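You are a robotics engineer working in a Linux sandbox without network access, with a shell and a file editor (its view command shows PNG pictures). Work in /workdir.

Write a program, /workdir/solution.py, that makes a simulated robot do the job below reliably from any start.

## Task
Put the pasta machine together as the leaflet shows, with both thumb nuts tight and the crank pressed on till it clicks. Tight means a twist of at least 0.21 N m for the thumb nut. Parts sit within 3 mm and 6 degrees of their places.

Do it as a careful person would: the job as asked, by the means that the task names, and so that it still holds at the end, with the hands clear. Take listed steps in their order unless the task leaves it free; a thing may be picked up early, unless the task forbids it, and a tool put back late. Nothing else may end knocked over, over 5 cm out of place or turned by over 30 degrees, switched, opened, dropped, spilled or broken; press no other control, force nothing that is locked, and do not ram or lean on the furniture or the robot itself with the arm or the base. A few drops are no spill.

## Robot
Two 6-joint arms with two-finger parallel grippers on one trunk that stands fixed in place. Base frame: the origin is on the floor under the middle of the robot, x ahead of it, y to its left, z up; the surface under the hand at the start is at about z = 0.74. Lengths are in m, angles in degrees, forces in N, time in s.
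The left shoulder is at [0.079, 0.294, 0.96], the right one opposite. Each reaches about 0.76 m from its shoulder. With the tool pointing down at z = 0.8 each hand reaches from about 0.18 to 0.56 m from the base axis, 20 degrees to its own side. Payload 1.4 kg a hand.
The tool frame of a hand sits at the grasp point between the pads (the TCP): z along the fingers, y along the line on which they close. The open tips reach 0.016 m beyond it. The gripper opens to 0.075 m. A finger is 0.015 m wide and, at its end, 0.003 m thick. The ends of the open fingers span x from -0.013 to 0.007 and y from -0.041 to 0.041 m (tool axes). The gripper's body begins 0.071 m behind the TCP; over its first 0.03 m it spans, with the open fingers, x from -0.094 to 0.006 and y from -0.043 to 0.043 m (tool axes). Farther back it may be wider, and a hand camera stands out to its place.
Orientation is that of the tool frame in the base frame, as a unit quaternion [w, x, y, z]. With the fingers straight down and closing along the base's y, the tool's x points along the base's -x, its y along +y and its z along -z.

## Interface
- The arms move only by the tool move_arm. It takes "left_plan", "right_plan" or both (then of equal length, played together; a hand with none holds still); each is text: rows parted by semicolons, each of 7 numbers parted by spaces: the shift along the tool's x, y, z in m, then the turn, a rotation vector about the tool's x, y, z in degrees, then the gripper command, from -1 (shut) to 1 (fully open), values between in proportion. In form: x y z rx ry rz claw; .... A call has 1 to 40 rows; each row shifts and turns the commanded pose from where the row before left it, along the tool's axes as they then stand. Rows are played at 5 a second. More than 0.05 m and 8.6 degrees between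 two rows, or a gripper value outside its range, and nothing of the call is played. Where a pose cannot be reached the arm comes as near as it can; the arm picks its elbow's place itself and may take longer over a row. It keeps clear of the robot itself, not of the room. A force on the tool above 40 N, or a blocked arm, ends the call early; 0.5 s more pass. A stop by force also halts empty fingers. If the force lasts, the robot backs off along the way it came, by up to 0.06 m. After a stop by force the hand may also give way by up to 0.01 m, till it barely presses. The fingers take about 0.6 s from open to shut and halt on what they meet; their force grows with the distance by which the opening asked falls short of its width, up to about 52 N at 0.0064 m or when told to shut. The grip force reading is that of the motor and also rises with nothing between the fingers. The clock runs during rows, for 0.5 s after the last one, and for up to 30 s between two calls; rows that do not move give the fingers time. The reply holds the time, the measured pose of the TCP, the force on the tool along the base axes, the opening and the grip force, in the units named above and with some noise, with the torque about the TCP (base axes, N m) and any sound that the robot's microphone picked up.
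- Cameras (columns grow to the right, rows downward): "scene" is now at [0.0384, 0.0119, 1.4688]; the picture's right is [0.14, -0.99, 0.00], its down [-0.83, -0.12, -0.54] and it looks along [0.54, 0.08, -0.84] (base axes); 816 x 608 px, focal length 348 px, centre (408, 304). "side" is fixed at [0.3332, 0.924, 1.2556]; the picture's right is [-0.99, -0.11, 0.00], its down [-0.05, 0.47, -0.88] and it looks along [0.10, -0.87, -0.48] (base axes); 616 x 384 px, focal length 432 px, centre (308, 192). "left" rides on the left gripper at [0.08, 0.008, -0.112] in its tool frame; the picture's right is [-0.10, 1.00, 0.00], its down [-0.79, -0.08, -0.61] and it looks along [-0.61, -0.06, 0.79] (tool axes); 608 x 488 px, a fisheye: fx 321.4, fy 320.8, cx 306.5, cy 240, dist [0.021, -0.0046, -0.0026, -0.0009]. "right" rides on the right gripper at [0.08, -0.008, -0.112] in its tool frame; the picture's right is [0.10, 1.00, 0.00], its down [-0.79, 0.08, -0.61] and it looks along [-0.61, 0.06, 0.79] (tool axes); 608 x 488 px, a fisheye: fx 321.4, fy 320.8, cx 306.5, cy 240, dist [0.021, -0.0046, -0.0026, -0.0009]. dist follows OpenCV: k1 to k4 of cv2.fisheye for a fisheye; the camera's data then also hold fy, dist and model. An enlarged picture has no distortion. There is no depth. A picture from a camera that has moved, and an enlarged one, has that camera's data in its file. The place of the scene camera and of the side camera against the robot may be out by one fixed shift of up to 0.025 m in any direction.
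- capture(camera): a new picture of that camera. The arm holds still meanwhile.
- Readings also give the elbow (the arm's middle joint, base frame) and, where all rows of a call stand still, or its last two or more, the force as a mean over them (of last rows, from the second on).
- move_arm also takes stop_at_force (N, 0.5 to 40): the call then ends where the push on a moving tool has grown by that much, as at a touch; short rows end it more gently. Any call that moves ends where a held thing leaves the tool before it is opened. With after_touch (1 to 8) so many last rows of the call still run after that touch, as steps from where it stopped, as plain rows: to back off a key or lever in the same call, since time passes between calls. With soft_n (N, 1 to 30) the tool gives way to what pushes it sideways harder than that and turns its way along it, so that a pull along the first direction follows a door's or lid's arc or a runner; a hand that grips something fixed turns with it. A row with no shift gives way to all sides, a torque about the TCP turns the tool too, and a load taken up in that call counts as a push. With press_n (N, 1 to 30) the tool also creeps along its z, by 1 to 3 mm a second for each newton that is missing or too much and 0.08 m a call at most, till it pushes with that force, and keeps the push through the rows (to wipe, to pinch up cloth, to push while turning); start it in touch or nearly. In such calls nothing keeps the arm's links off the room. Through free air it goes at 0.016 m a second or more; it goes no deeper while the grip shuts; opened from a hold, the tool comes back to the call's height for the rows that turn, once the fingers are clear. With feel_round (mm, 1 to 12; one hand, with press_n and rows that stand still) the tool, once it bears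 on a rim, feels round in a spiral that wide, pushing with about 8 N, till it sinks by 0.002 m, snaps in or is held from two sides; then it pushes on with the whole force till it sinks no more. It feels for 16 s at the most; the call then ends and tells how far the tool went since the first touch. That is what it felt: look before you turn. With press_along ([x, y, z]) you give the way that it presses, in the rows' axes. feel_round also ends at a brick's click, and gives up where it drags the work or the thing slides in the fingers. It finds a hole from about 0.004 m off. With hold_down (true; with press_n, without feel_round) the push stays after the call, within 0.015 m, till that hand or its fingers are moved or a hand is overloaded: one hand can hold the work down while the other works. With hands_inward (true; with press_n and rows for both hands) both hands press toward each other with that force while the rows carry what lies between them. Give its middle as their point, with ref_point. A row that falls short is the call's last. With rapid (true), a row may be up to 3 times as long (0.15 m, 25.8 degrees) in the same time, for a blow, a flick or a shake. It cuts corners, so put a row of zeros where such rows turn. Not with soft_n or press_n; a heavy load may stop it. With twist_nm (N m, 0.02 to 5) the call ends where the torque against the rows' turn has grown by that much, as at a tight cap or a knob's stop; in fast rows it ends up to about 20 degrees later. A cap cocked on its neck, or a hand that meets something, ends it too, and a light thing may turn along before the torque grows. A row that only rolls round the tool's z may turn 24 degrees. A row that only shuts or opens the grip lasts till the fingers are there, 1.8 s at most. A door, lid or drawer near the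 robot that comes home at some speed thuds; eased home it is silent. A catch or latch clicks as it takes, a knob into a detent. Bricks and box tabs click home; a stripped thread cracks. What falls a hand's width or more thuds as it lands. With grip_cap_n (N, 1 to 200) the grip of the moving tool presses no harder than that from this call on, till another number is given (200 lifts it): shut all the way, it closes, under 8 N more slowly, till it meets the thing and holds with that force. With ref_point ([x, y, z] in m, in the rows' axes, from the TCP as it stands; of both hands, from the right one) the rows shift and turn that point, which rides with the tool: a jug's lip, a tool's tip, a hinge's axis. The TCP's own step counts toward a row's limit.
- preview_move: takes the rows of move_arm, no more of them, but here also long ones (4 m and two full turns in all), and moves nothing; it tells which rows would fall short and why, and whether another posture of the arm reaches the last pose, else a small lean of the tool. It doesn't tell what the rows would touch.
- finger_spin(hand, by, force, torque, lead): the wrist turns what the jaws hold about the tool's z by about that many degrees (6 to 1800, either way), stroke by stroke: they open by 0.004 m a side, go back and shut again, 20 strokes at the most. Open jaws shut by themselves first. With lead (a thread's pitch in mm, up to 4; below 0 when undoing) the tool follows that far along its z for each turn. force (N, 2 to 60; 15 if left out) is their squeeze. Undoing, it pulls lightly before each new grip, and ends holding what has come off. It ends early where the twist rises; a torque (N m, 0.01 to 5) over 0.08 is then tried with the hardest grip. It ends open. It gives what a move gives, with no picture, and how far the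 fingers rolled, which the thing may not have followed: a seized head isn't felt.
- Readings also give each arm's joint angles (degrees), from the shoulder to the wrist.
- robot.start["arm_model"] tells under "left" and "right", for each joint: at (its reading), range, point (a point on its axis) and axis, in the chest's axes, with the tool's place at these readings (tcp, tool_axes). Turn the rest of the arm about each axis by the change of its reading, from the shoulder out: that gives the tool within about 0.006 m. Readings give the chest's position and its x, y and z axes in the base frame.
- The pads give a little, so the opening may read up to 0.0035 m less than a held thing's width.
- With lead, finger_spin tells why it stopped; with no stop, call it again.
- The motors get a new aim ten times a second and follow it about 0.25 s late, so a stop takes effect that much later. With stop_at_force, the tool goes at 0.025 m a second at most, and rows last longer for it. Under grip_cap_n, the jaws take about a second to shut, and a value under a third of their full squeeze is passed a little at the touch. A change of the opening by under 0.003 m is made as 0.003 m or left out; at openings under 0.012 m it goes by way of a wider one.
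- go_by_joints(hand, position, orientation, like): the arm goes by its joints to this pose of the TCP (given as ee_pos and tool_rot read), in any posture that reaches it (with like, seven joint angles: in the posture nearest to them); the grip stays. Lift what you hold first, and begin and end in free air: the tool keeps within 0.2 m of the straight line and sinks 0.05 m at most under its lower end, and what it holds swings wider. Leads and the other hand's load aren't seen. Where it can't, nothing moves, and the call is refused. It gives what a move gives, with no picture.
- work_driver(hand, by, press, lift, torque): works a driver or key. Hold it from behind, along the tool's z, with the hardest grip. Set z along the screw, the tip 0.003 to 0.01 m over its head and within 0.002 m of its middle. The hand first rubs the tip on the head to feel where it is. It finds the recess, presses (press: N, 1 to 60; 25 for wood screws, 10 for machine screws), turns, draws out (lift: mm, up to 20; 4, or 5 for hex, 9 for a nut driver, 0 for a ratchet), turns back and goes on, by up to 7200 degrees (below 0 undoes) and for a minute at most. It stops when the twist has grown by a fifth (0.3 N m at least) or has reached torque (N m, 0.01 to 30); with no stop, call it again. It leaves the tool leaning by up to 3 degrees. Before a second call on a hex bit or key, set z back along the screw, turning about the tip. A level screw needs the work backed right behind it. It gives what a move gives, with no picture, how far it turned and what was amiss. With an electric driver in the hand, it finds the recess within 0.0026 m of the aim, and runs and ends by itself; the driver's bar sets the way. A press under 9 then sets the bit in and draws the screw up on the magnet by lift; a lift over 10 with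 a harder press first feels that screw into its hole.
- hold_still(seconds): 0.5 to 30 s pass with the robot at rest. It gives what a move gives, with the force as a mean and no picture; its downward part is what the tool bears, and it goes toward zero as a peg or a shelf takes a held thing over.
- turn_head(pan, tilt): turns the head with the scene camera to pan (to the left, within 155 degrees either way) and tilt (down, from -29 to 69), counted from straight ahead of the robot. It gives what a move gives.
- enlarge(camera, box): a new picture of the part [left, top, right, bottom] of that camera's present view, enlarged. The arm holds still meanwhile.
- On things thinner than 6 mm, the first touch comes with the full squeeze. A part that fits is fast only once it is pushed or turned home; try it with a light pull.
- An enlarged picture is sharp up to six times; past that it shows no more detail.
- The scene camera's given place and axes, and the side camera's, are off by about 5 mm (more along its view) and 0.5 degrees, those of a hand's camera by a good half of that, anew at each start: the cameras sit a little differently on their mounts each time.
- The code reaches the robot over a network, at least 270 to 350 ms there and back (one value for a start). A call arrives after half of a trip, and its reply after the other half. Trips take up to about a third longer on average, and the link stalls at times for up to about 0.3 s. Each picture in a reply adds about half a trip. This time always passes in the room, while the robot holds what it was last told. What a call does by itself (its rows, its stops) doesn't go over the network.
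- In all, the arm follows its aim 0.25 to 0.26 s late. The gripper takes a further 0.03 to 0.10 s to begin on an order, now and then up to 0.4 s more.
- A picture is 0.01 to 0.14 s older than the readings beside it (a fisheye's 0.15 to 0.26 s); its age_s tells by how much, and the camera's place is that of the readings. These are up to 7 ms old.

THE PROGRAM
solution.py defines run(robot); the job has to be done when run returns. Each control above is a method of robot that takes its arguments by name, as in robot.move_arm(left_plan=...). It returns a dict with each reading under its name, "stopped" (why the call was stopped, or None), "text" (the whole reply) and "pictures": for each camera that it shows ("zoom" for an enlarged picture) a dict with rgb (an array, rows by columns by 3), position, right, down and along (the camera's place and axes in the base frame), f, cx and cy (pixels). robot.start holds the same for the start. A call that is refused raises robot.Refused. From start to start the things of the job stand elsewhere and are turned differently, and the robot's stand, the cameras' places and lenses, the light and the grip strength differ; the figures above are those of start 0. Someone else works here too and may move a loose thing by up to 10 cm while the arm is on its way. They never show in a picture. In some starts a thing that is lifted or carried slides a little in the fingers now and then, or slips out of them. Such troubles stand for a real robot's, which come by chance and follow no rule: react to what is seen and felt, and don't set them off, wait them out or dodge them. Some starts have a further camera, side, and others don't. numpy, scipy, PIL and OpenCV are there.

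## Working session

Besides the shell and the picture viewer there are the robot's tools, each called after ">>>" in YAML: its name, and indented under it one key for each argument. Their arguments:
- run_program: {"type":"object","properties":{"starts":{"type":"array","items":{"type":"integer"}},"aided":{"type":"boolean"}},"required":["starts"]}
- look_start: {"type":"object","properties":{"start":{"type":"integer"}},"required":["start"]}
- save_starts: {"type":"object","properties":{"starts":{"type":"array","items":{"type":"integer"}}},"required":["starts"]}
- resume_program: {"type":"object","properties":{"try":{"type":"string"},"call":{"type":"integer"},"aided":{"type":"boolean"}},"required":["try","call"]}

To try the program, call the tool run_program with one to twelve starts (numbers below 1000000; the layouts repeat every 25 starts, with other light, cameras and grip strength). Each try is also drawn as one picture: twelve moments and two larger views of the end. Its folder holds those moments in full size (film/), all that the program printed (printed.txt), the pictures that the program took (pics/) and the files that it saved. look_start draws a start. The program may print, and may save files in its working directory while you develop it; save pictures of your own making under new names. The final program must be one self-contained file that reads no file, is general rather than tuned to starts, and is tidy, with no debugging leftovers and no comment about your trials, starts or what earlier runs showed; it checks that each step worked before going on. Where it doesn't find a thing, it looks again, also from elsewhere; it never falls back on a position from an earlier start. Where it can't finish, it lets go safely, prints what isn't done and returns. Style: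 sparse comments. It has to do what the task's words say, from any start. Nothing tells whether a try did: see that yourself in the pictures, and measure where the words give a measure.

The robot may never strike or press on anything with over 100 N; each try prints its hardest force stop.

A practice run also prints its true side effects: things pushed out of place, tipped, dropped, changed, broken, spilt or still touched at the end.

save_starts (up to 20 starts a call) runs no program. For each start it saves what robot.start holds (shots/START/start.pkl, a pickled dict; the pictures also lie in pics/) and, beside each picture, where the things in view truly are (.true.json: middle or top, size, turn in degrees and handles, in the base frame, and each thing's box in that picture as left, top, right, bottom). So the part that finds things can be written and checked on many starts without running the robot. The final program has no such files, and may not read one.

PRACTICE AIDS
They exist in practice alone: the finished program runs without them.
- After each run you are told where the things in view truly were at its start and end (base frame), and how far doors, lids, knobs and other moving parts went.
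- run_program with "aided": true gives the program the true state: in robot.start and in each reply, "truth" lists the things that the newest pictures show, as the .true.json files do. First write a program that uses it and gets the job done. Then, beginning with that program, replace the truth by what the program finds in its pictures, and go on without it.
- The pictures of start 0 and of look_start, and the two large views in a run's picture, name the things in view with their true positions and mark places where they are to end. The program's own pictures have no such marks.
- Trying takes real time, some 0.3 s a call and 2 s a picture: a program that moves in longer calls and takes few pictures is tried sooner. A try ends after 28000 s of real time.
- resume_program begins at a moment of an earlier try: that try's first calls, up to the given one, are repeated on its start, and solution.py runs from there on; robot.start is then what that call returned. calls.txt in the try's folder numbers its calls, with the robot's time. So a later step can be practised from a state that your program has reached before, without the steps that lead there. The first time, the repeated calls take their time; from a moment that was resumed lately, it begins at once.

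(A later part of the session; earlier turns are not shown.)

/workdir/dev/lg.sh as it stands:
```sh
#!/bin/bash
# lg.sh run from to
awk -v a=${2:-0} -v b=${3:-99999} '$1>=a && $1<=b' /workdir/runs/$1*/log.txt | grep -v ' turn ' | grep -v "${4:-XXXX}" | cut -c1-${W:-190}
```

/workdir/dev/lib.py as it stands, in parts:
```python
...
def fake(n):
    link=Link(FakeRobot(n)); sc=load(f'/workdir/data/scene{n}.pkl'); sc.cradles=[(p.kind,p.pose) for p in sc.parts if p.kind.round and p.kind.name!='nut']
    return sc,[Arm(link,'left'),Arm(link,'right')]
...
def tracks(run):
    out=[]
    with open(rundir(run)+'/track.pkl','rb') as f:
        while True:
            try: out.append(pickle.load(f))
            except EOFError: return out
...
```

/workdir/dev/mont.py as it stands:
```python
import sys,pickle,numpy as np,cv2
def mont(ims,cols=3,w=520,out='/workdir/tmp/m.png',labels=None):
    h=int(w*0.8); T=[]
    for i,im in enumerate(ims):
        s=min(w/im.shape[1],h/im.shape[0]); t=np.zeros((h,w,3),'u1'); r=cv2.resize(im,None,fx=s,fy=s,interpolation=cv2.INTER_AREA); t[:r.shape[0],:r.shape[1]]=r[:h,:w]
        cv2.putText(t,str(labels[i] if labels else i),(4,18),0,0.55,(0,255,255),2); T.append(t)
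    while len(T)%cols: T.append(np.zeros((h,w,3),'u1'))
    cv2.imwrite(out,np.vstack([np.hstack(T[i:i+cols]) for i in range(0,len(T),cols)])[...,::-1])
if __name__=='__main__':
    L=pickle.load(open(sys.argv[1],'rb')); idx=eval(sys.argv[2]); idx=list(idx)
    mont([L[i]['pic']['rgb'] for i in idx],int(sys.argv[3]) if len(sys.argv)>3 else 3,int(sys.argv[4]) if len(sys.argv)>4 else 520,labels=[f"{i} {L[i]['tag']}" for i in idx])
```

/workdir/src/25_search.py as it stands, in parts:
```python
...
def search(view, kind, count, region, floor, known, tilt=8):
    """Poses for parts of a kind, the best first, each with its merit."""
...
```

View /workdir/tmp/m.png

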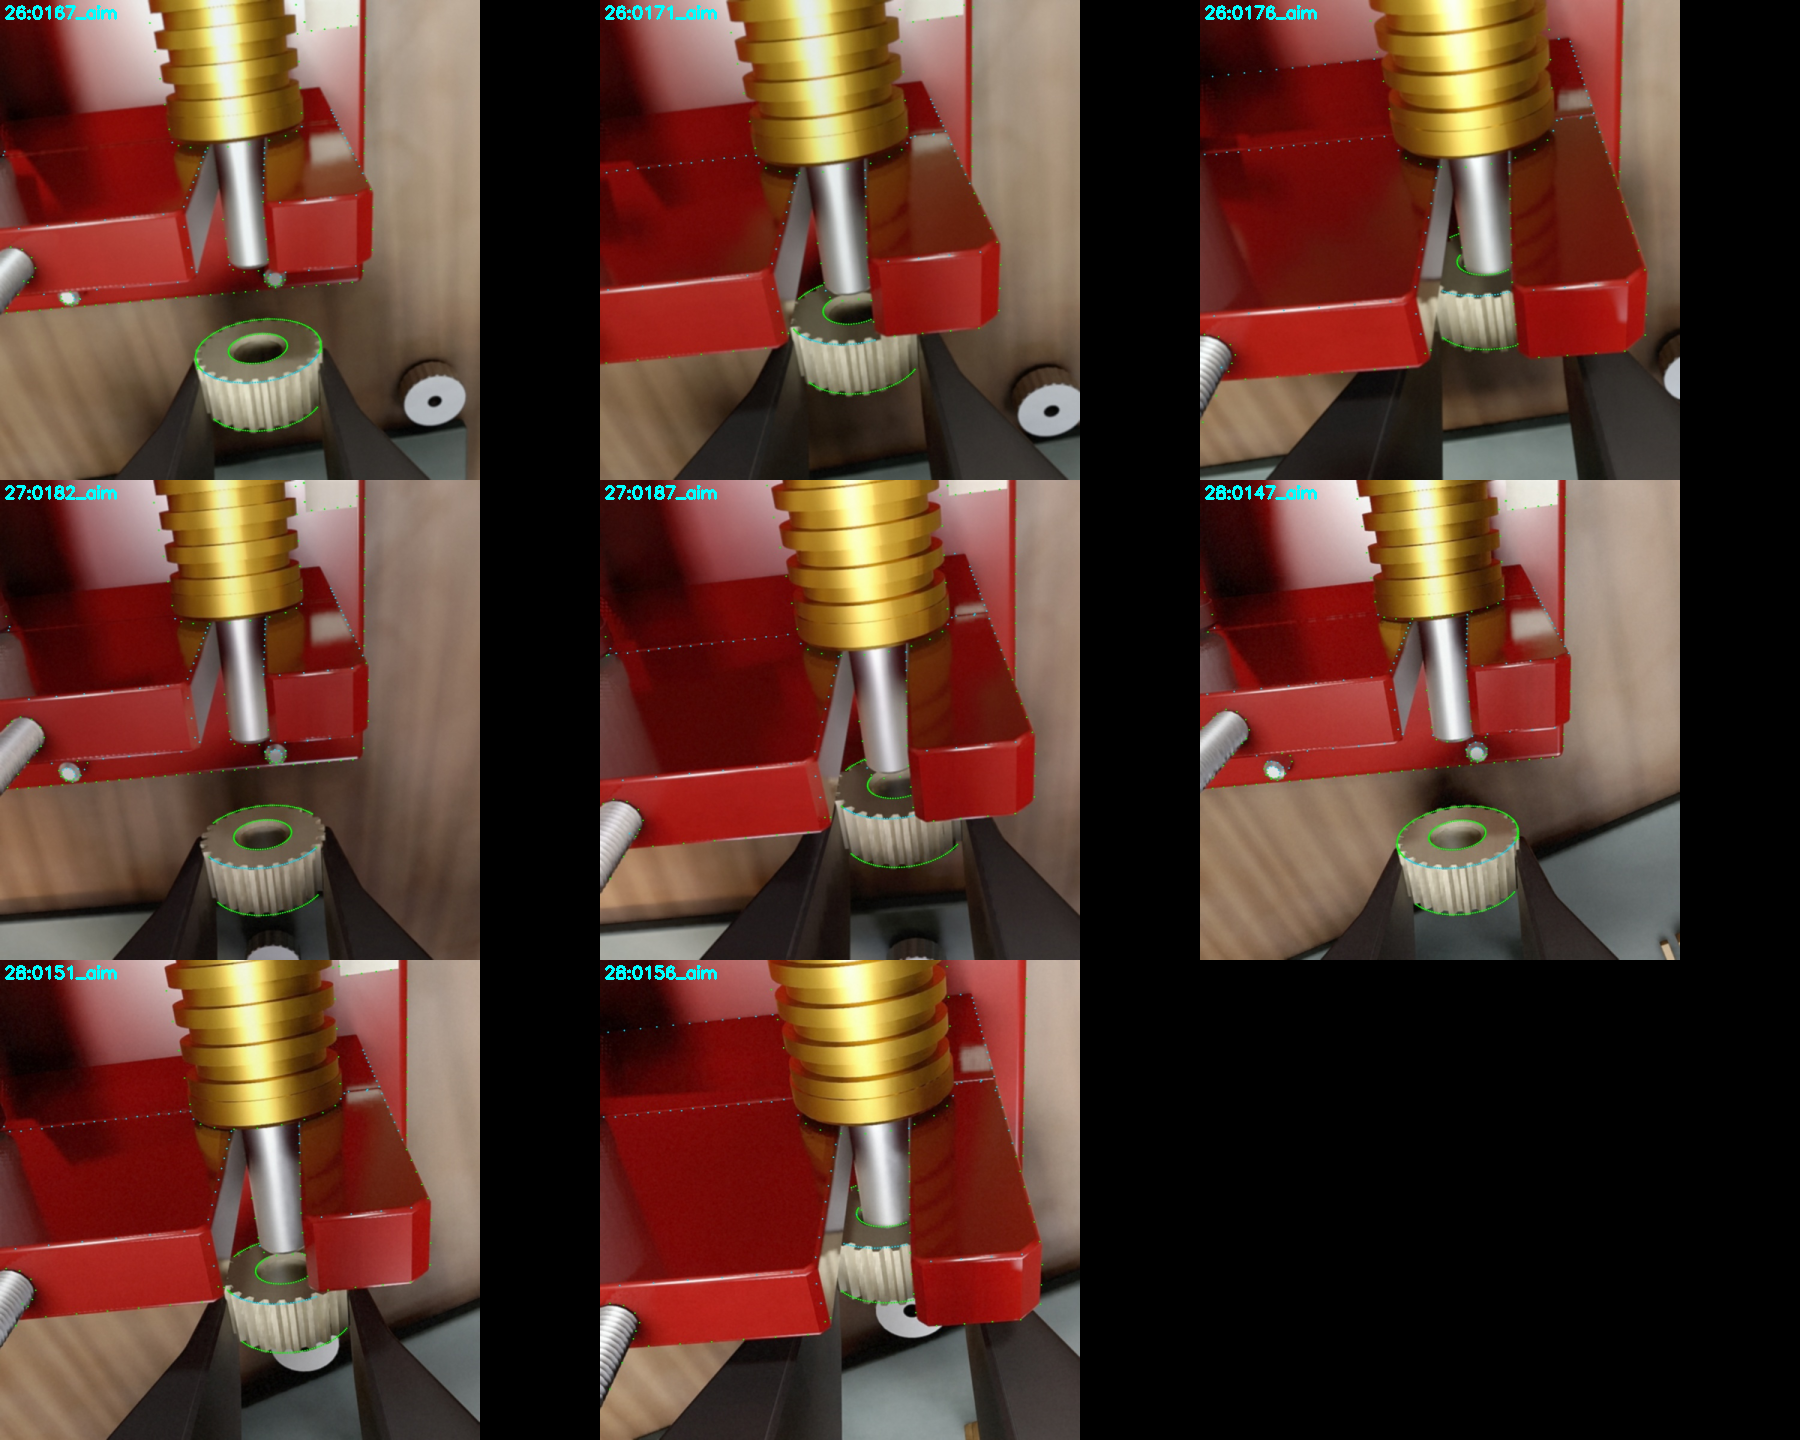

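```bash
cd /workdir; cat > dev/stats.py <<'E'
import sys,glob,re
# stats.py runprefix : per seat, misses and offsets at home
rows={}
for d in sorted(sum((glob.glob(f'/workdir/runs/{p}_*') for p in sys.argv[1].split(',')),[])):
    label=None
    for l in open(d+'/log.txt'):
        w=l.split()
        if len(w)<2: continue
        if w[1]=='plan': label=' '.join(w[2:]).split(' [')[0]; hold=l.split('(')[-1].split(')')[0]; miss=0; home=''; first=None
        if w[1]=='peck' or w[1]=='thread': miss=int(w[2])
        if w[1]=='home?': home=' '.join(w[2:])
        if w[1]=='thread': home=' '.join(w[3:])
        if w[1:3]==['SEE','seated'] and label and label in l:
            rows.setdefault(label,[]).append(f"{d.split('start')[-1]:>3} {w[0]:>4} ({hold:6}) m{miss:<2} {home:26} | "+l.split(label)[1].strip()); label=None
        if w[1]=='SETBACK' and 'does not' in l: rows.setdefault(label,[]).append(f"{d.split('start')[-1]:>3} {w[0]:>4} ({hold:6}) FAIL")
for k,v in rows.items():
    if len(sys.argv)>2 and not re.search(sys.argv[2],k): continue
    print(k); print('\n'.join(v))
E
python3 dev/stats.py 038
```

```text
lower front roller
 26  130 (0 53  ) m0  -4.16 [0.00 0.93 0.00]     | 0.50 [0.29 0.04 -0.97] [0.00 -0.51 -0.12]
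 27  140 (0 53  ) m1  -1.70 [0.36 0.62 0.00]     | 0.53 [0.52 0.00 -1.71] [-0.00 -0.52 -0.35]
 28  107 (0 53  ) m0  -1.26 [-0.03 0.39 0.00]    | 0.50 [0.02 0.09 -1.13] [-0.00 0.37 0.06]
 29  103 (0 53  ) m1  -4.01 [-1.64 1.01 0.00]    | 0.52 [-0.09 0.19 -1.28] [-0.00 0.38 0.19]
 30  109 (0 53  ) m1  0.12 [-0.00 0.15 0.00]     | 0.53 [0.17 -0.27 -0.92] [0.00 -0.42 -0.13]
 31  152 (0 53  ) m1  -2.19 [-0.73 0.19 0.00]    | 0.41 [-0.01 -0.53 -0.43] [-0.00 -0.51 -0.21]
 32  109 (0 53  ) m1  -0.59 [-0.45 0.07 0.00]    | 0.57 [-1.02 0.08 -0.06] [-0.00 0.66 0.05]
 33  110 (0 53  ) m0  -0.25 [-0.65 0.11 0.00]    | 0.47 [-0.28 -0.33 -1.59] [0.00 -0.35 -0.31]
lower back roller
 26  157 (0 177 ) m0  2.34 [0.15 1.40 0.00]      | 0.45 [0.48 0.35 0.09] [0.00 0.66 -0.06]
 27  170 (0 175 ) m1  -1.19 [0.88 -0.10 0.00]    | 0.44 [1.27 -0.30 -1.29] [0.00 0.78 0.10]
 28  135 (0 175 ) m0  -0.83 [0.38 0.65 0.00]     | 0.46 [2.21 -0.46 -0.15] [0.00 0.56 0.05]
 29  132 (0 120 ) m1  -1.46 [1.26 0.49 0.00]     | 0.52 [1.31 0.40 -1.05] [-0.00 0.89 -0.17]
 30  136 (0 132 ) m1  0.85 [0.60 -0.22 0.00]     | 0.45 [0.11 0.20 -0.05] [-0.00 0.09 0.24]
 31  182 (0 120 ) m0  -0.63 [0.40 -0.02 0.00]    | 0.42 [0.10 0.24 -0.61] [0.00 0.63 -0.19]
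 32  138 (0 55  ) m0  -0.53 [0.74 0.53 0.00]     | 0.62 [0.58 0.23 -0.28] [-0.00 0.44 -0.07]
 33  140 (0 55  ) m1  -0.90 [-0.12 0.36 0.00]    | 0.43 [-0.70 0.16 -0.36] [-0.00 0.41 0.18]
lower front gear
 26  207 (0 12  ) FAIL
 26  321 (0 12  ) FAIL
 26  364 (0 16  ) m0  -0.60 [0.00 -0.37 2.18]    | 0.58 [-0.12 0.95 1.72] [-0.00 -0.43 0.07]
 27  223 (0 12  ) FAIL
 27  290 (0 12  ) m0  -0.13 [0.00 0.42 -1.06]    | 0.73 [0.44 -0.12 -0.63] [-0.00 -0.31 0.68]
 28  163 (0 12  ) m4  -0.19 [0.00 -0.50 -0.83]   | 0.46 [0.23 -0.21 -2.00] [0.00 0.87 -0.35]
 29  168 (0 12  ) m8  1.73 [0.00 0.18 -4.28]     | 0.55 [-0.09 0.22 -1.02] [-0.00 1.11 0.31]
 31  234 (0 12  ) m0  0.48 [0.00 0.48 -2.17]     | 0 [0.00 0.00 -0.00] [0.00 0.00 -0.00]
 32  158 (0 12  ) m0  -0.17 [0.00 0.17 -2.35]    | 0.44 [-0.02 0.07 -1.82] [0.00 0.70 0.25]
 33  196 (0 14  ) m0  -0.20 [0.00 -0.45 -1.64]   | 0.67 [0.42 -0.21 -0.04] [0.00 0.50 -0.28]
lower back gear
 26  268 (0 12  ) m13 -0.24 [0.00 -0.16 -2.35]   | 0.43 [0.28 -0.06 -1.59] [-0.00 1.21 0.04]
 27  268 (0 12  ) m4  0.99 [0.00 -1.21 -1.81]    | 0.45 [0.16 -0.09 -1.68] [0.00 1.42 0.06]
 28  187 (0 12  ) m0  -1.61 [0.00 0.09 -0.60]    | 0.40 [0.32 0.19 -1.90] [0.00 1.10 0.19]
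 31  208 (0 12  ) m0  0.30 [0.00 0.27 -2.31]     | 0.41 [0.75 0.26 -1.07] [0.00 1.06 -0.40]
 32  181 (0 12  ) m0  -0.47 [0.00 -0.05 -1.98]   | 0.44 [0.22 -0.01 -1.83] [0.00 1.08 -0.04]
 33  175 (0 14  ) m1  -0.07757 [0.00 -0.25 -1.09] | 0.63 [0.23 -0.32 -0.22] [-0.00 0.98 0.46]
upper back roller
 26  388 (0 53  ) m0  -0.51 [-0.19 0.39 0.00]    | 0.49 [0.93 0.53 -0.91] [0.00 0.37 -0.07]
 27  316 (0 53  ) m0  -2.24 [3.12 -0.06 0.00]    | 0.49 [0.75 -0.10 -1.54] [0.00 -0.54 -0.11]
 28  236 (0 53  ) m0  -2.66 [2.14 -0.30 0.00]    | 0.43 [-0.14 0.17 -0.68] [-0.00 -0.41 -0.24]
 31  325 (0 53  ) m0  1.42 [0.06 -0.39 0.00]     | 0.62 [-0.88 0.48 -0.68] [0.00 -0.29 0.09]
 32  237 (0 53  ) m0  -0.53 [0.85 0.45 0.00]     | 0.57 [0.54 -0.32 -0.47] [0.00 0.41 -0.04]
 33  218 (0 53  ) m0  -1.10 [-0.60 0.55 0.00]    | 0.38 [-0.94 0.26 -0.65] [-0.00 -0.16 0.38]
upper front roller
 26  412 (0 55  ) m0  0.75 [-1.78 -1.15 0.00]    | 0.37 [0.95 -0.47 -1.27] [0.00 0.27 0.04]
 27  342 (0 54  ) m0  -2.91 [-2.95 0.11 0.00]    | 0.40 [0.47 -0.31 -1.55] [-0.00 -0.01 -0.09]
 28  212 (0 55  ) m0  -3.14 [-0.17 0.63 0.00]    | 0.39 [0.03 -0.04 -0.87] [-0.00 -0.32 0.00]
 31  297 (0 55  ) m0  -0.36 [-0.18 0.30 0.00]    | 0.52 [-0.09 -0.27 -0.71] [0.00 0.08 0.15]
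 32  210 (0 55  ) m2  -0.65 [3.91 -0.45 0.00]    | 0.40 [-0.79 -1.52 1.71] [-0.00 2.47 0.48]
 33  244 (0 56  ) m0  1.53 [-1.09 0.22 0.00]     | 0.45 [-1.21 -0.44 -0.77] [0.00 -0.19 -0.17]
upper back gear
 27  365 (0 12  ) m1  -0.32 [0.00 -0.38 -1.57]   | 0.53 [0.79 -0.13 -0.64] [0.00 0.95 0.19]
 28  283 (0 12  ) m0  -1.28 [0.00 0.87 -0.35]    | 0.50 [0.60 0.27 -0.88] [0.00 1.17 0.25]
 31  392 (0 12  ) m4  -0.25 [0.00 -0.89 0.14]    | 0.53 [0.55 0.32 -1.10] [0.00 -0.53 1.33]
 32  298 (0 12  ) m0  -0.89 [0.00 0.38 0.44]     | 0.52 [0.35 0.23 -0.77] [0.00 0.59 0.04]
 33  265 (0 14  ) m0  0.07903 [0.00 0.46 -1.47]  | 0.68 [0.24 0.47 -0.35] [0.00 0.89 -0.23]
upper front gear
 28  260 (0 12  ) m0  -1.20 [0.00 -0.19 -0.95]   | 0.52 [0.62 -0.32 -1.59] [0.00 0.48 0.01]
 31  501 (0 20  ) m0  1.53 [0.00 0.40 -1.09]     | 0.53 [-3.68 0.41 -1.72] [-0.00 -0.96 -0.53]
 32  276 (0 12  ) m15 -0.10 [0.00 -0.17 0.02]    | 0.48 [-0.01 -0.39 -1.96] [-0.00 0.90 0.51]
 33  285 (0 14  ) m0  -0.02642 [0.00 -0.47 -0.82] | 0.67 [0.24 -0.11 -0.37] [-0.00 1.12 -0.03]
front gear side block
 28  308 (0 1   ) m1  0.84 [-0.30 -0.64 0.00]    | 0.67 [-0.22 -0.40 -0.86] [-0.23 1.16 0.09]
 31  568 (1 70  ) m0  -0.35 [0.97 0.25 0.00]     | 0.65 [1.76 0.07 0.89] [-0.27 0.08 -0.02]
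 32  371 (1 70  ) m1  -0.57 [1.08 0.11 0.00]     | 0.75 [1.50 0.11 -0.02] [0.05 -2.13 -0.50]
 33  330 (1 141 ) m1  1.12 [0.25 -0.45 0.00]     | 0.57 [0.26 -0.23 0.81] [-0.73 -0.94 -0.51]
back gear side block
 28  335 (0 1   ) m1  -0.84 [-0.23 -0.01 0.00]   | 0.65 [-0.65 0.42 0.02] [-0.61 1.01 0.38]
 31  601 (0 132 ) m4  0.14 [0.07 -0.39 0.00]     | 0 [-0.00 -0.00 0.00] [0.00 0.00 -0.00]
 33  379 (1 138 ) m1  0.04249 [0.13 -0.13 0.00]  | 0.49 [0.30 -1.45 1.11] [-1.33 0.68 0.42]
front crank side block
 28  360 (0 138 ) m0  1.17 [-0.13 -1.51 0.00]    | 0.58 [-0.13 -1.41 1.21] [-1.85 -0.29 -1.11]
 31  521 (1 1   ) m0  -2.04 [0.19 0.28 0.00]     | 0.68 [1.36 0.18 0.84] [0.21 -0.65 0.08]
 32  322 (1 1   ) m0  0.02357 [0.54 0.01 0.00]   | 0.65 [0.38 0.16 -0.27] [0.37 -0.26 -0.47]
 33  307 (1 1   ) m1  1.27 [0.90 -0.19 0.00]     | 0.64 [1.63 0.20 1.92] [-0.05 -0.40 0.19]
back crank side block
 28  427 (0 132 ) m5  -0.71 [-1.11 -1.56 0.00]   | 0 [0.00 0.00 0.00] [0.00 0.00 0.00]
 31  544 (1 141 ) m1  2.51 [0.40 0.52 0.00]      | 0.78 [0.36 -0.35 0.20] [-2.43 -0.14 0.35]
 32  346 (1 1   ) m0  -0.22 [-0.12 -0.29 0.00]   | 0.68 [1.04 0.60 0.55] [-0.21 0.45 0.34]
 33  353 (1 141 ) m0  -0.86 [0.24 -0.61 0.00]    | 0.70 [0.25 -0.63 -0.41] [-1.10 0.49 0.58]
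gear side keeper
 28  466 (0 86  ) m11 1.43 [0.28 -1.61 0.00]     | 0.75 [0.28 -1.44 0.51] [-0.04 0.04 -0.07]
 31  653 (1 44  ) m0  0.06365 [0.59 -1.09 0.00]  | 0.80 [0.50 -2.13 0.92] [0.01 -0.11 0.05]
 33  424 (1 46  ) m0  0.04614 [0.21 0.96 0.00]   | 0.70 [0.16 1.34 -0.22] [-0.07 -0.12 -0.02]
crank side keeper
 28  492 (0 45  ) m1  1.21 [0.53 0.09 0.00]      | 0.74 [0.44 0.25 0.77] [-0.21 -0.28 -0.30]
 31  626 (1 46  ) m0  0.38 [-0.09 -0.12 0.00]    | 0.79 [-0.19 -0.21 0.55] [-0.18 -0.09 0.51]
 33  403 (1 46  ) m0  1.03 [-0.76 -0.14 0.00]    | 0.69 [-0.72 -0.14 -0.44] [-0.05 -0.26 -0.01]
gear side nut
 28  553 (0 0   ) m0  5.63 6.54 [1.39 -1.27 0.00] | 0.74 [-0.30 0.76 6.16] [-0.47 -0.91 0.00]
 31  874 (0 7   ) m2  7.44 8.31 [0.98 -1.00 0.00] | 0.67 [-0.35 -0.06 7.93] [-0.93 -0.24 0.00]
crank side nut
 28  694 (1 44  ) m0  7.00 6.94 [0.12 -0.14 0.00] | 0.59 [0.96 -0.41 7.49] [-0.11 -0.26 0.00]
 31  694 (1 0   ) m0  6.46 7.77 [0.60 -0.94 0.00] | 0.67 [0.07 0.63 6.26] [0.37 -0.26 -0.00]
 33  446 (1 0   ) m0  6.02 6.16 [2.54 0.75 0.00] | 0.73 [0.25 0.92 6.54] [-0.69 1.13 -0.00]
feed table
 28  895 (1 57  ) m2  0.87 [0.84 0.37 0.00]      | 0.75 [0.62 0.41 -0.34] [-0.11 0.51 -0.73]
 31 1014 (1 33  ) m0  0.16 [-0.72 -1.07 0.00]    | 0.77 [-1.03 -1.00 0.51] [0.16 0.96 0.10]
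guard
 31 1059 (0 4   ) m0  0.50 [0.74 0.60 0.00]      | 0.64 [-0.57 0.56 0.31] [-0.01 0.96 0.11]
crank
 31 1083 (1 9   ) m0  6.77 [0.00 0.39 1.48]      | 0.47 [9.80 -0.57 -0.96] [9.39 8.13 3.46]
```

```bash
cd /workdir; for s in 26 31 32; do grep -h "out of reach" runs/038_start$s/raw.txt | head -2 | cut -c1-330; done; W=200 dev/lg.sh 038_start32 369 412; W=200 dev/lg.sh 038_start31 208 300 'peck\|SEE held'; W=200 dev/lg.sh 038_start31 392 480 'peck\|SEE held'
```

```text
414 move_arm {'left_plan': 1} | time=726.6 left hand out of reach, approached as far as the arm can=row 1 (row 1: the arm would meet the robot's body; short by 0.008 m and 1.0 degrees) left joints allow a turn about the tool's z of=[0.0, -140.0]
88 move_arm {'left_plan': 1} | time=168.4 left hand out of reach, approached as far as the arm can=row 1 (row 1: joint 6 at its end (1 is at the shoulder); short by 0.01 m and 2.0 degrees) left joints allow a turn about the tool's z of=[0.0, -240.0]
91 move_arm {'left_plan': 6} | time=171.9 left hand out of reach, approached as far as the arm can=row 1 (row 1: joint 6 at its end (1 is at the shoulder); short by 0.014 m and 5.0 degrees) left joints allow a turn about the tool's z of=[0.0, -240.0]
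419 move_arm {'left_plan': 2} | time=718.1 left hand out of reach, approached as far as the arm can=row 1 (row 1: the arm would meet the robot's body; short by 0.009 m and 0.0 degrees) left joints allow a turn about the tool's z of=[140.0, -80.0]
429 move_arm {'left_plan': 2} | time=754.1 left hand out of reach, approached as far as the arm can=row 2 (row 2: the arm would meet the robot's body; short by 0.038 m and 0.0 degrees) left joints allow a turn about the tool's z of=[80.0, -80.0]
371 SEE seated front gear side block 0.75 [1.50 0.11 -0.02] [0.05 -2.13 -0.50]
371 MARK front gear side block t=605 real=853 cpu=80
371 plan back gear side block [0.63 -0.24 0.75] 2.48 (1 138) False
373 SEE spot block 0.21 0.31 [21.23 -0.67 -10.77] 120.94
373 SETBACK the block is not where it was seen
381 SURVEY [418.34 -35.02] -110.31 guar0.53 feed0.58 keep0.84 keep0.70 cran0.29 nut0.51 nut0.46
383 SEE hunt block [0.44 0.01 0.76] ()
386 SEE hunt block [0.58 -0.30 0.76] (0.60)
386 plan back gear side block [0.63 -0.24 0.75] 4.36 (1 70) False
388 SEE spot block 0.11 0 [53.54 -34.47 1.38] 175.35
388 SETBACK the block is not where it was seen
396 SURVEY [418.35 -35.01] -110.30 guar0.54 feed0.59 keep0.84 keep0.70 bloc0.75 cran0.28 nut0.51 nut0.40
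396 plan back gear side block [0.69 -0.28 0.75] 20.16 (1 13) True
399 SEE spot block 0.43 0.52 [-2.84 -1.88 0.76] 2.45
405 at grip [3.79 1.79 2.03] [-0.27 0.74 -1.37 0.63 -0.18 0.02]
406 gripped 21.50 22.00 [2.67 1.07 1.00]
409 lifted 21.10 [-0.06 0.04 -1.71 0.38 -0.13 -0.17] [7.90 0.20 -1.70]
409 MARK taken t=692 real=972 cpu=107
412 SEE held block 0.66 [-0.09 0.31 -1.41] [-0.50 0.47 0.33]
208 SEE seated lower back gear 0.41 [0.75 0.26 -1.07] [0.00 1.06 -0.40]
208 MARK lower back gear t=371 real=520 cpu=69
208 plan lower front gear [0.29 0.41 0.77] 1.43 (0 12) False
212 SEE spot gear 0.31 0.61 [-2.98 2.00 -0.91] 0.54
215 at grip [0.14 -0.74 -0.55] [1.12 -1.35 1.12 2.66 2.29 0.63]
216 gripped 29.20 31.00 [0.03 -1.03 -0.09]
217 lifted 29.20 [1.02 -1.24 0.53 3.10 2.37 0.56] [-0.30 0.80 -2.20]
217 MARK taken t=386 real=535 cpu=69
221 SEE aim 0.48 [2.91 -0.64 2.51] [-0.17 0.14 0.13]
226 hover 25.40 [0.00 -0.06 2.23] [-0.33 0.01 2.28 0.47 -2.02 -0.96]
227 SEE aim 0.55 [-2.19 1.09 -0.99] [0.12 0.22 -0.08]
227 MARK hover t=401 real=556 cpu=71
230 SEE aim 0.49 [1.33 -0.13 0.91] [-0.00 -0.06 0.20]
230 home? 0.48 [0.00 0.48 -2.17]
234 SEE seated lower front gear 0 [0.00 0.00 -0.00] [0.00 0.00 -0.00]
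234 MARK lower front gear t=412 real=576 cpu=73
234 plan upper back roller [0.43 0.40 0.77] 0.14 (0 55) False
237 SEE spot smooth roller 0.37 0.39 [-3.04 2.35 -0.25] 0.65
239 at grip [0.47 -0.05 0.80] [0.68 0.03 1.56 1.51 1.78 0.48]
240 gripped 30.20 30.40 [0.85 0.94 1.16]
241 lifted 30.20 [0.68 -0.37 1.65 1.21 1.77 0.48] [-1.30 -1.00 -4.00]
241 MARK taken t=426 real=596 cpu=74
245 SEE aim 0.04098 [-4.03 -4.06 -1.28] [-0.22 -0.04 -0.81]
245 SETBACK the frame is not where it was
252 laid [-0.90 -1.71 0.55] [1.74 0.84 -0.55]
268 SURVEY [420.98 134.94] 170.41 guar0.50 groo0.50 feed0.82 keep0.72 keep0.58 smoo0.39 bloc0.78 bloc0.76 bloc0.71 bloc0.60 gear0.47 gear0.39 cran0.27 nut0.51 nut0.49
268 plan upper front roller [0.55 0.40 0.77] 0.14 (0 55) False
271 SEE spot grooved roller 0.34 0.40 [-3.89 1.05 -1.19] 1.44
276 at grip [-0.18 0.93 -0.14] [0.44 -0.60 4.52 -0.81 0.68 0.50]
277 gripped 30.40 30.40 [-0.42 0.27 1.23]
279 lifted 30.40 [0.41 -0.66 3.11 0.37 0.79 0.30] [-1.20 0.00 -3.10]
279 MARK taken t=497 real=698 cpu=95
283 SEE aim 0.60 [-2.33 0.63 -0.59] [-0.12 0.48 -0.18]
288 hover 42.94 [1.09 0.51 0.00] [0.13 0.67 0.96 1.53 -0.29 -0.09]
289 SEE aim 0.58 [-0.15 -0.53 0.46] [0.06 -0.04 0.04]
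289 MARK hover t=510 real=725 cpu=99
293 SEE aim 0.57 [0.64 -0.53 -0.15] [0.03 -0.22 -0.12]
293 home? -0.36 [-0.18 0.30 0.00]
297 SEE seated upper front roller 0.52 [-0.09 -0.27 -0.71] [0.00 0.08 0.15]
297 MARK upper front roller t=525 real=749 cpu=101
297 plan upper back roller [0.43 0.40 0.77] 0.30 (0 53) False
300 SEE spot smooth roller 0.50 0.49 [-3.41 2.03 -0.32] 1.07
392 SEE seated upper back gear 0.53 [0.55 0.32 -1.10] [0.00 -0.53 1.33]
392 MARK upper back gear t=674 real=974 cpu=126
392 SETBACK no way to fit the upper front gear
407 SURVEY [421.31 134.94] 170.34 guar0.50 feed0.82 keep0.72 keep0.57 bloc0.79 bloc0.76 bloc0.71 bloc0.60 gear0.34 cran0.28 nut0.51 nut0.49
407 stand [166.59] 49.10 3.45 [0.33 0.11] -84.66
410 SEE frame 0.62 (0.001442 0.45)
417 pulled 0 17 21.37 4.06 2.00 15.79 11.00 5.00 12.40 [0.20 14.00 -8.60] None
418 pulled 3 17 40.50 3.91 4.37 -44.68 11.30 6.58 12.10 [2.60 4.80 -9.80] None
419 pulled 3 17 36.77 3.51 4.82 -40.43 10.89 2.11 11.90 [3.20 9.60 -9.40] None
420 pulled 5 17 18.30 6.96 6.06 -3.74 10.34 2.00 12.40 [-2.50 3.00 -8.60] None
421 pulled 8 17 14.37 9.78 6.34 23.82 9.42 2.00 14.80 [7.90 0.10 -4.80] None
422 pulled 11 17 15.36 9.63 6.02 4.86 8.42 4.38 16.00 [-5.50 4.10 -6.60] None
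423 pulled 14 17 10.82 8.50 6.13 26.95 7.51 4.87 21.10 [9.10 2.00 -2.80] None
424 pulled 16 17 9.20 7.13 5.83 22.68 6.57 7.56 21.80 [10.30 1.40 -1.30] None
425 pulled 16 17 7.19 5.79 5.94 17.86 5.73 9.00 22.70 [12.30 0.10 -1.50] None
426 pulled 16 17 6.68 5.23 6.30 16.24 5.00 9.00 23.00 [17.10 0.50 0.70] None
427 pulled 16 17 6.53 5.27 6.31 16.18 5.00 9.00 23.00 [17.40 0.00 0.00] None
428 pulled 16 17 6.33 5.17 6.03 15.65 5.00 9.00 23.00 [10.20 5.00 -1.70] None
429 pulled 16 17 6.46 5.16 6.22 15.83 5.00 9.00 23.00 [13.50 3.10 -2.00] None
430 pulled 16 17 6.50 5.24 6.62 16.07 5.00 9.00 23.00 [12.90 1.10 -4.50] None
431 pulled 16 17 6.67 5.23 6.22 16.20 5.00 9.00 23.00 [15.00 0.40 -0.50] None
432 pulled 16 17 6.33 5.17 6.12 15.70 5.00 9.00 23.00 [14.50 1.70 -0.60] None
433 pulled 16 17 6.42 5.17 6.22 15.82 5.00 9.00 23.00 [14.00 1.40 -0.80] None
434 pulled 16 17 6.41 5.17 6.22 15.82 5.00 9.00 23.00 [14.10 1.90 -0.80] None
435 pulled 16 17 6.35 5.13 6.17 15.70 5.00 9.00 23.00 [14.20 2.00 -1.00] None
436 pulled 16 17 6.35 5.13 6.17 15.70 5.00 9.00 23.00 [14.20 1.50 -0.40] None
437 pulled 16 17 6.35 5.13 6.08 15.70 5.00 9.00 23.00 [13.90 1.90 -0.70] None
438 pulled 16 17 6.35 5.13 6.08 15.70 5.00 9.00 23.00 [13.30 2.50 -0.40] None
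439 pulled 16 17 6.35 5.13 6.08 15.70 5.00 9.00 23.00 [14.30 1.40 -1.20] None
440 pulled 16 17 6.35 5.13 6.08 15.70 5.00 9.00 23.00 [13.30 2.70 -0.40] None
441 pulled 16 17 6.35 5.13 6.08 15.70 5.00 9.00 23.00 [13.50 2.20 -0.50] None
442 pulled 16 17 6.28 5.07 6.08 15.48 5.00 9.00 23.00 [13.20 2.90 0.00] None
443 pulled 16 17 6.28 5.07 6.08 15.48 5.00 9.00 23.00 [13.50 2.80 0.00] None
444 pulled 16 17 6.28 5.07 6.08 15.48 5.00 9.00 23.00 [13.00 2.70 -0.80] None
445 pulled 16 17 6.28 5.07 6.08 15.48 5.00 9.00 23.00 [13.20 2.70 0.60] None
446 pulled 16 17 6.28 5.07 6.08 15.48 5.00 9.00 23.00 [13.40 2.10 0.00] None
447 pulled 16 17 6.28 5.07 6.08 15.48 5.00 9.00 23.00 [13.00 2.90 0.40] None
448 pulled 16 17 6.21 5.03 6.08 15.34 5.00 9.00 23.00 [13.00 2.10 -0.20] None
449 pulled 16 17 6.23 5.02 6.08 15.31 5.00 9.00 23.00 [10.80 4.40 -2.20] None
450 pulled 16 17 6.18 5.03 6.16 15.30 5.00 9.00 23.00 [12.80 3.70 -1.10] None
451 pulled 16 17 6.37 5.02 6.32 15.45 5.00 9.00 23.00 [14.40 2.90 -0.50] None
452 pulled 16 17 6.34 4.95 6.08 15.26 5.00 9.00 23.00 [11.90 4.90 -1.20] None
458 SEE located [368.21 103.81] -108.83
458 MARK pulled t=772 real=1136 cpu=142
458 stand [56.82] 43.56 2.37 [0.34 0.07] -93.83
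460 SEE frame 0.70 (0.001017 0.63)
467 pulled 0 5 18.99 2.35 3.50 13.20 11.00 5.00 13.30 [16.40 15.10 -9.50] None
468 pulled 3 5 11.22 1.52 2.68 -4.49 10.85 6.32 12.10 [7.50 13.60 -8.40] None
474 SEE located [333.52 81.44] -93.28
474 MARK pulled t=802 real=1172 cpu=144
474 stand [36.42] 36.42 0 [0.33 0.08] -93.28
474 plan upper front gear [0.29 0.47 0.76] 4.93 (0 20) False
478 SEE spot gear 0.26 0.55 [-3.83 0.61 3.80] 2.00
```

```bash
cd /workdir; W=200 dev/lg.sh 038_start31 69 125;  W=200 dev/lg.sh 038_start32 412 447; cd dev; cat > /tmp/a.py <<'E'
from lib import *
for run,a,b in (('038_start31',76,94),('038_start32',409,431),('038_start26',411,415)):
    print(run)
    for t in tracks(run):
        if a<=t['n']<=b: print(t['n'],t['name'][0],'read',t['read'].round(1),'cmd',t['cmd'].round(1),'sag',t['sag'].round(1),t['pose'][:3,3].round(3))
A=fake(1)[1][0]; print(A.low,A.high,A.base)
E
PYTHONPATH=$PYTHONPATH:. python3 /tmp/a.py; grep -h "^\(419\|429\|43[0-9]\) " ../runs/038_start32/raw.txt | cut -c1-250; grep -h "^\(8[5-9]\|9[0-3]\) " ../runs/038_start31/raw.txt | cut -c1-250
```

```text
69 SEE cal 0.66 (0.0009212 0.22)
69 calibrated right 8 [15.53 5.35 -6.08] [-0.65 0.75 -0.71 3.86 0.83 -1.60] [1.34 -0.38 -4.41 -2.68 0.26 -1.18] [3.02 1.76 3.09 1.50 1.24 1.79 2.43 1.04]
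69 MARK calibrated t=129 real=194 cpu=29
69 stand [64.60] 38.43 6.36 [0.35 0.06] 108.82
72 SEE frame 0.64 (0.001794 0.44)
78 pulled 0 21 20.83 3.44 1.80 27.67 11.00 5.00 12.40 [11.70 -4.40 -11.00] None
79 pulled 3 21 26.32 7.16 3.45 40.48 11.36 7.77 16.70 [10.50 0.00 -8.40] None
80 pulled 5 21 7.59 5.92 3.70 5.70 11.23 9.00 22.30 [6.60 -6.30 -8.30] None
81 pulled 8 21 11.48 5.26 4.17 5.30 11.02 9.00 27.00 [-0.90 -10.30 -7.90] None
82 pulled 11 21 15.21 6.84 8.17 -0.88 10.67 9.00 31.90 [2.10 -8.20 -9.60] None
83 pulled 14 21 20.03 5.28 12.64 -9.22 9.12 8.91 30.40 [3.20 -10.90 -3.30] None
84 pulled 17 21 20.35 13.92 8.33 -47.64 7.12 7.99 14.60 [3.10 2.00 -2.90] None
85 pulled 20 21 7.24 6.94 9.35 19.88 5.52 3.23 18.50 [-5.30 -2.20 -2.00] None
86 pulled 20 21 6.71 6.82 9.39 19.08 5.00 5.21 18.50 [-4.80 -2.10 -0.80] None
87 pulled 20 21 6.26 6.74 9.90 18.39 5.00 7.12 18.50 [-2.40 -6.10 0.20] None
88 pulled 20 21 6.05 6.74 9.51 18.23 5.00 8.96 18.50 [-5.60 -4.10 -2.30] left hand out of reach, approached as far as the arm can
91 SETBACK the left arm was stopped: left hand out of reach, approached as far as the arm can
105 SURVEY [341.20 53.32] 131.56 guar0.50 groo0.52 groo0.45 feed0.86 keep0.72 keep0.56 driv0.50 smoo0.35 bloc0.80 bloc0.79 bloc0.71 bloc0.63 gear0.49 gear0.47 gear0.46 gear0.39 cran0.26 nut0.48 nut0.4
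105 stand [46.60] 38.50 6.88 [0.34 0.05] 116.56
109 SEE frame 0.69 (0.001732 0.47)
113 pulled 0 1 3.38 3.73 2.28 4.27 11.00 5.00 13.00 [2.60 4.20 -10.80] None
119 SEE located [350.41 55.42] 124.32
119 MARK pulled t=226 real=324 cpu=51
119 stand [36.75] 36.75 0 [0.35 0.06] 124.32
119 plan lower front roller [0.49 0.40 0.77] 0.41 (0 53) False
123 SEE spot grooved roller 0.41 0.44 [-5.14 -1.46 -1.16] 2.00
412 SEE held block 0.66 [-0.09 0.31 -1.41] [-0.50 0.47 0.33]
414 laid [0.19 -1.64 0.20] [-0.88 -1.39 -0.25]
416 MARK laid t=704 real=987 cpu=108
416 plan back gear side block [0.35 -0.22 0.75] 6.66 (0 11) False
419 SETBACK the left arm was stopped: left hand out of reach, approached as far as the arm can
427 SURVEY [418.34 -35.02] -110.31 guar0.53 feed0.59 keep0.84 keep0.70 bloc0.23 cran0.29 nut0.51 nut0.44
427 plan back gear side block [0.35 -0.22 0.75] 11.10 (0 11) False
429 SETBACK the left arm was stopped: left hand out of reach, approached as far as the arm can
437 SURVEY [418.35 -35.01] -110.30 guar0.53 feed0.58 keep0.84 keep0.69 bloc0.23 cran0.28 nut0.51 nut0.44
437 plan back gear side block [0.35 -0.22 0.75] 15.17 (0 11) False
439 SETBACK the left arm was stopped: left hand out of reach, approached as far as the arm can
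440 SETBACK the left arm was stopped: left hand out of reach, approached as far as the arm can
441 SETBACK the left arm was stopped: left hand out of reach, approached as far as the arm can
442 SETBACK the left arm was stopped: left hand out of reach, approached as far as the arm can
443 SETBACK the left arm was stopped: left hand out of reach, approached as far as the arm can
444 SETBACK the left arm was stopped: left hand out of reach, approached as far as the arm can
445 SETBACK the left arm was stopped: left hand out of reach, approached as far as the arm can
446 SETBACK the left arm was stopped: left hand out of reach, approached as far as the arm can
447 UNDONE (back gear side block gear side keeper crank side keeper gear side nut crank side nut feed table guard crank)
447 MARK end t=802 real=1105 cpu=142
447 mem 357
038_start31
76 l read [-21.4  36.3  -4.7  57.2  -1.3 -28.3] cmd [-21.5  36.1  -4.8  57.4  -1.1 -28.2] sag [ 0.1 -0.3  0.1  0.   0.   0.2] [0.411 0.146 0.853]
77 l read [-21.4  36.3  -4.8  57.1  -1.6 -28. ] cmd [-21.5  36.1  -4.8  57.4  -1.1 -28.2] sag [ 0.1 -0.1 -0.4 -0.   0.  -0. ] [0.412 0.145 0.854]
78 l read [-22.7  31.1   2.7  51.6  -1.2 -25.1] cmd [-24.9  28.7   3.6  65.   -5.9 -18. ] sag [ 0.1 -0.1 -0.4 -0.   0.  -0. ] [0.4   0.143 0.856]
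79 l read [-24.2  31.1   2.1  51.3  -3.5  -7.9] cmd [-27.2  29.7   3.7  72.1  -4.5   5.1] sag [ 0.1 -0.1 -0.4 -0.   0.  -0. ] [0.399 0.14  0.857]
80 l read [-27.7  36.   -4.8  60.3  -2.5  20.1] cmd [-28.7  34.5  -4.   76.6   4.6  33.7] sag [ 0.1 -0.1 -0.4 -0.   0.  -0. ] [0.396 0.144 0.858]
81 l read [-30.3  36.7  -6.   61.   -0.5  48.1] cmd [-29.4  34.5  -6.3  69.5  12.6  62. ] sag [ 0.1 -0.1 -0.4 -0.   0.  -0. ] [0.414 0.141 0.858]
82 l read [-34.9  36.6  -6.5  59.8   2.2  79.4] cmd [-34.8  33.8  -7.3  60.6  15.4  93.5] sag [ 0.1 -0.1 -0.4 -0.   0.  -0. ] [0.434 0.11  0.862]
83 l read [-39.9  34.7  -4.1  56.9   3.9  98.5] cmd [-39.7  32.5  -3.9  60.4  14.7 109.6] sag [ 0.1 -0.1 -0.4 -0.   0.  -0. ] [0.432 0.072 0.866]
84 l read [-45.   34.1  -3.9  56.3  -6.   92.2] cmd [-47.4  32.5  -4.   55.4 -12.6  98.1] sag [ 0.1 -0.1 -0.4 -0.   0.  -0. ] [0.389 0.022 0.862]
85 l read [-46.8  32.1  -0.4  55.4  -2.9 104.9] cmd [-46.8  30.7  -0.2  53.7   5.5 114.4] sag [ 0.1 -0.1 -0.4 -0.   0.  -0. ] [0.383 0.019 0.863]
86 l read [-46.5  32.1  -0.4  55.4  -2.7 105. ] cmd [-46.4  31.2  -0.2  52.9   8.6 116.2] sag [ 0.1 -0.1 -0.4 -0.   0.  -0. ] [0.384 0.019 0.863]
87 l read [-46.5  32.   -0.4  55.4  -2.6 105.1] cmd [-46.1  31.2  -0.3  52.4  11.6 117.9] sag [ 0.1 -0.1 -0.4 -0.   0.  -0. ] [0.384 0.02  0.864]
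88 l read [-46.5  32.   -0.3  55.3  -2.5 105.1] cmd [-45.8  31.2  -0.3  52.   14.6 119.5] sag [ 0.1 -0.1 -0.4 -0.   0.  -0. ] [0.384 0.02  0.863]
89 l read [-46.5  32.   -0.3  55.3  -2.5 105.1] cmd [-46.6  31.9  -0.6  55.3  -2.5 105.1] sag [ 0.1 -0.1 -0.4 -0.   0.  -0. ] [0.384 0.02  0.864]
90 l read [-46.7  32.   -0.1  54.6  11.  116.3] cmd [-46.6  31.9  -0.6  55.3  -2.5 105.1] sag [ 0.1 -0.1 -0.4 -0.   0.  -0. ] [0.416 0.037 0.876]
91 l read [-47.   32.   -0.1  54.7  11.4 116.9] cmd [-46.6  28.4 -11.9  69.3  11.  116.3] sag [ 0.1 -0.1 -0.4 -0.   0.  -0. ] [0.415 0.036 0.876]
92 l read [95.2  0.6 14.8 73.  -3.7  0.2] cmd [95.   0.1 11.8 75.8 -0.2 -0.2] sag [ 0.1 -0.1 -0.4 -0.   0.  -0. ] [0.052 0.532 0.975]
038_start32
409 r read [  1.6  69.5 -48.6  38.3   1.2 -18.5] cmd [  1.8  69.2 -50.2  38.3   1.2 -18.4] sag [-0.2 -0.  -0.  -0.6  0.  -0.2] [ 0.667 -0.285  0.788]
410 r read [ 23.2   8.1  52.4   8.5 -22.9  50. ] cmd [ 23.1   8.2  51.9   7.7 -23.2  49.9] sag [-0.1  0.  -1.7  0.4 -0.1 -0.2] [ 0.342 -0.206  0.8  ]
411 r read [ 22.5   8.3  53.4   7.4 -22.7  49.8] cmd [ 22.2   9.   53.    6.9 -22.7  49.9] sag [-0.2  0.4 -0.6 -0.4 -0.  -0.2] [ 0.339 -0.208  0.796]
413 r read [ 23.2  15.9  55.7  -2.  -23.4  50. ] cmd [ 23.4  16.5  54.9  -1.9 -24.   50. ] sag [-0.1  0.5 -0.6 -0.3 -0.1 -0.1] [ 0.337 -0.21   0.762]
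414 r read [ 23.4  17.1  55.8  -3.  -24.1  49.9] cmd [ 23.4  18.7  54.8  -3.9 -24.1  50. ] sag [-0.1  0.5 -1.   0.4 -0.2 -0.1] [ 0.336 -0.211  0.758]
415 r read [ 23.4  17.   55.7  -2.7 -24.1  50. ] cmd [ 23.4  18.7  54.8  -3.9 -24.1  50. ] sag [-0.1  0.5 -1.   0.4 -0.2 -0.1] [ 0.336 -0.211  0.758]
416 r read [ 29.3   2.7  54.4  15.3 -25.9  55.9] cmd [ 29.6   2.8  53.7  15.8 -26.3  56.4] sag [-0.1  0.5 -1.   0.4 -0.2 -0.1] [ 0.313 -0.194  0.811]
417 r read [-94.    0.4  11.7  76.1  -0.4   0.2] cmd [-94.5   0.2  11.3  76.5  -0.    0.1] sag [-0.   0.4 -0.5  0.3 -0.2  0.3] [ 0.047 -0.514  0.988]
418 l read [-71.2  39.9  -7.8  20.8  28.7 -34.1] cmd [-71.2  49.4  -7.1  10.2  29.1 -34. ] sag [ 0.3  0.5 -0.3 -0.2 -0.2  0.4] [ 0.294 -0.175  0.87 ]
419 l read [-71.   43.6  -7.8  17.   28.7 -33.9] cmd [-71.2  49.4  -7.1  10.2  29.1 -34. ] sag [ 0.3  0.5 -0.3 -0.2 -0.2  0.4] [ 0.297 -0.182  0.844]
420 l read [98.1  0.4 12.8 74.9 -0.3  2.1] cmd [96.5  0.3 11.9 76.  -0.4  0.6] sag [ 0.3  0.5 -0.3 -0.2 -0.2  0.4] [0.025 0.553 0.982]
428 l read [-73.7  38.9  -8.   21.5  29.2 -36.3] cmd [-72.9  49.3  -8.1  10.6  28.6 -35.3] sag [-1.8  0.  -1.1  1.   0.2 -1.7] [ 0.273 -0.187  0.881]
429 l read [-73.6  43.4  -8.   16.5  29.2 -36.3] cmd [-72.9  49.3  -8.1  10.6  28.6 -35.3] sag [-1.8  0.  -1.1  1.   0.2 -1.7] [ 0.276 -0.196  0.849]
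430 l read [92.5 -0.   9.9 77.3 -0.4 -3.6] cmd [94.4 -0.2 11.1 77.2 -0.  -1.5] sag [-1.8  0.  -1.1  1.   0.2 -1.7] [0.053 0.557 0.996]
038_start26
411 l read [-44.9  -4.7  38.1  41.7   6.6  49.3] cmd [-45.   -5.6  38.4  41.9   6.9  49. ] sag [ 0.2 -0.7  0.4 -0.6  0.5  0.3] [0.297 0.154 0.902]
413 l read [-71.5  29.   12.2  42.2  12.6  18.1] cmd [-71.4  28.7  13.5  40.7  13.1  17.8] sag [ 0.1 -0.7  0.5  0.   0.1 -0.1] [ 0.234 -0.016  0.838]
414 l read [-71.5  29.1  12.2  41.7  13.   17.7] cmd [-70.6  28.9  14.9  39.4  13.2  17.8] sag [ 0.2 -0.5  1.5 -1.3  0.2 -0.1] [ 0.235 -0.017  0.838]
415 l read [94.1 -1.1 12.8 75.2  0.8 -1.1] cmd [95.6 -0.7 13.3 74.9 -0.  -0.3] sag [ 0.2 -0.5  1.5 -1.3  0.2 -0.1] [0.047 0.529 0.989]
[-173.  -88.  -88.  -88.  -88. -118.] [148. 118.  85.  88.  88. 118.] [0.06 0.3  0.96]
419 move_arm {'left_plan': 2} | time=718.1 left hand out of reach, approached as far as the arm can=row 1 (row 1: the arm would meet the robot's body; short by 0.009 m and 0.0 degrees) left joints allow a turn about the tool's z of=[140.0, -80.0]
429 move_arm {'left_plan': 2} | time=754.1 left hand out of reach, approached as far as the arm can=row 2 (row 2: the arm would meet the robot's body; short by 0.038 m and 0.0 degrees) left joints allow a turn about the tool's z of=[80.0, -80.0]
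430 move_arm {'left_plan': 37} | time=762.5 left joints allow a turn about the tool's z of=[130.0, -120.0]
431 capture {'camera': 1} | taken=
432 enlarge {'camera': 1, 'box': [74, 175, 283, 322]} | 3.90 times; it has an f, cx and cy of its own=
433 enlarge {'camera': 1, 'box': [74, 320, 283, 468]} | 3.90 times; it has an f, cx and cy of its own=
434 enlarge {'camera': 1, 'box': [281, 175, 490, 322]} | 3.90 times; it has an f, cx and cy of its own=
435 enlarge {'camera': 1, 'box': [281, 320, 490, 468]} | 3.90 times; it has an f, cx and cy of its own=
436 enlarge {'camera': 1, 'box': [488, 175, 698, 322]} | 3.89 times; it has an f, cx and cy of its own=
437 enlarge {'camera': 1, 'box': [488, 320, 698, 468]} | 3.89 times; it has an f, cx and cy of its own=
438 move_arm {'left_plan': 36} | time=787.9 left joints allow a turn about the tool's z of=[150.0, -90.0]
439 move_arm {'left_plan': 1} | time=788.9 left hand out of reach, approached as far as the arm can=row 1 (row 1: the arm would meet the robot's body; short by 0.017 m and 2.0 degrees) left joints allow a turn about the tool's z of=[110.0, 0.0]
85 move_arm {'left_plan': 3} | time=165.2 left joints allow a turn about the tool's z of=[0.0, -240.0]
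86 move_arm {'left_plan': 1} | time=166.3 left joints allow a turn about the tool's z of=[0.0, -240.0]
87 move_arm {'left_plan': 1} | time=167.3 left joints allow a turn about the tool's z of=[0.0, -240.0]
88 move_arm {'left_plan': 1} | time=168.4 left hand out of reach, approached as far as the arm can=row 1 (row 1: joint 6 at its end (1 is at the shoulder); short by 0.01 m and 2.0 degrees) left joints allow a turn about the tool's z of=[0.0, -240.0]
89 move_arm {'left_plan': 2} | time=169.7 left joints allow a turn about the tool's z of=[0.0, -240.0]
90 move_arm {'left_plan': 1} | time=170.9 left_mean force=[-0.99, -1.99, -0.66] right_mean force=[0.11, -0.15, -0.35] left joints allow a turn about the tool's z of=[0.0, -240.0]
91 move_arm {'left_plan': 6} | time=171.9 left hand out of reach, approached as far as the arm can=row 1 (row 1: joint 6 at its end (1 is at the shoulder); short by 0.014 m and 5.0 degrees) left joints allow a turn about the tool's z of=[0.0, -240.0]
92 move_arm {'left_plan': 36} | time=180.5 left joints allow a turn about the tool's z of=[120.0, -120.0]
93 capture {'camera': 1} | taken=
```

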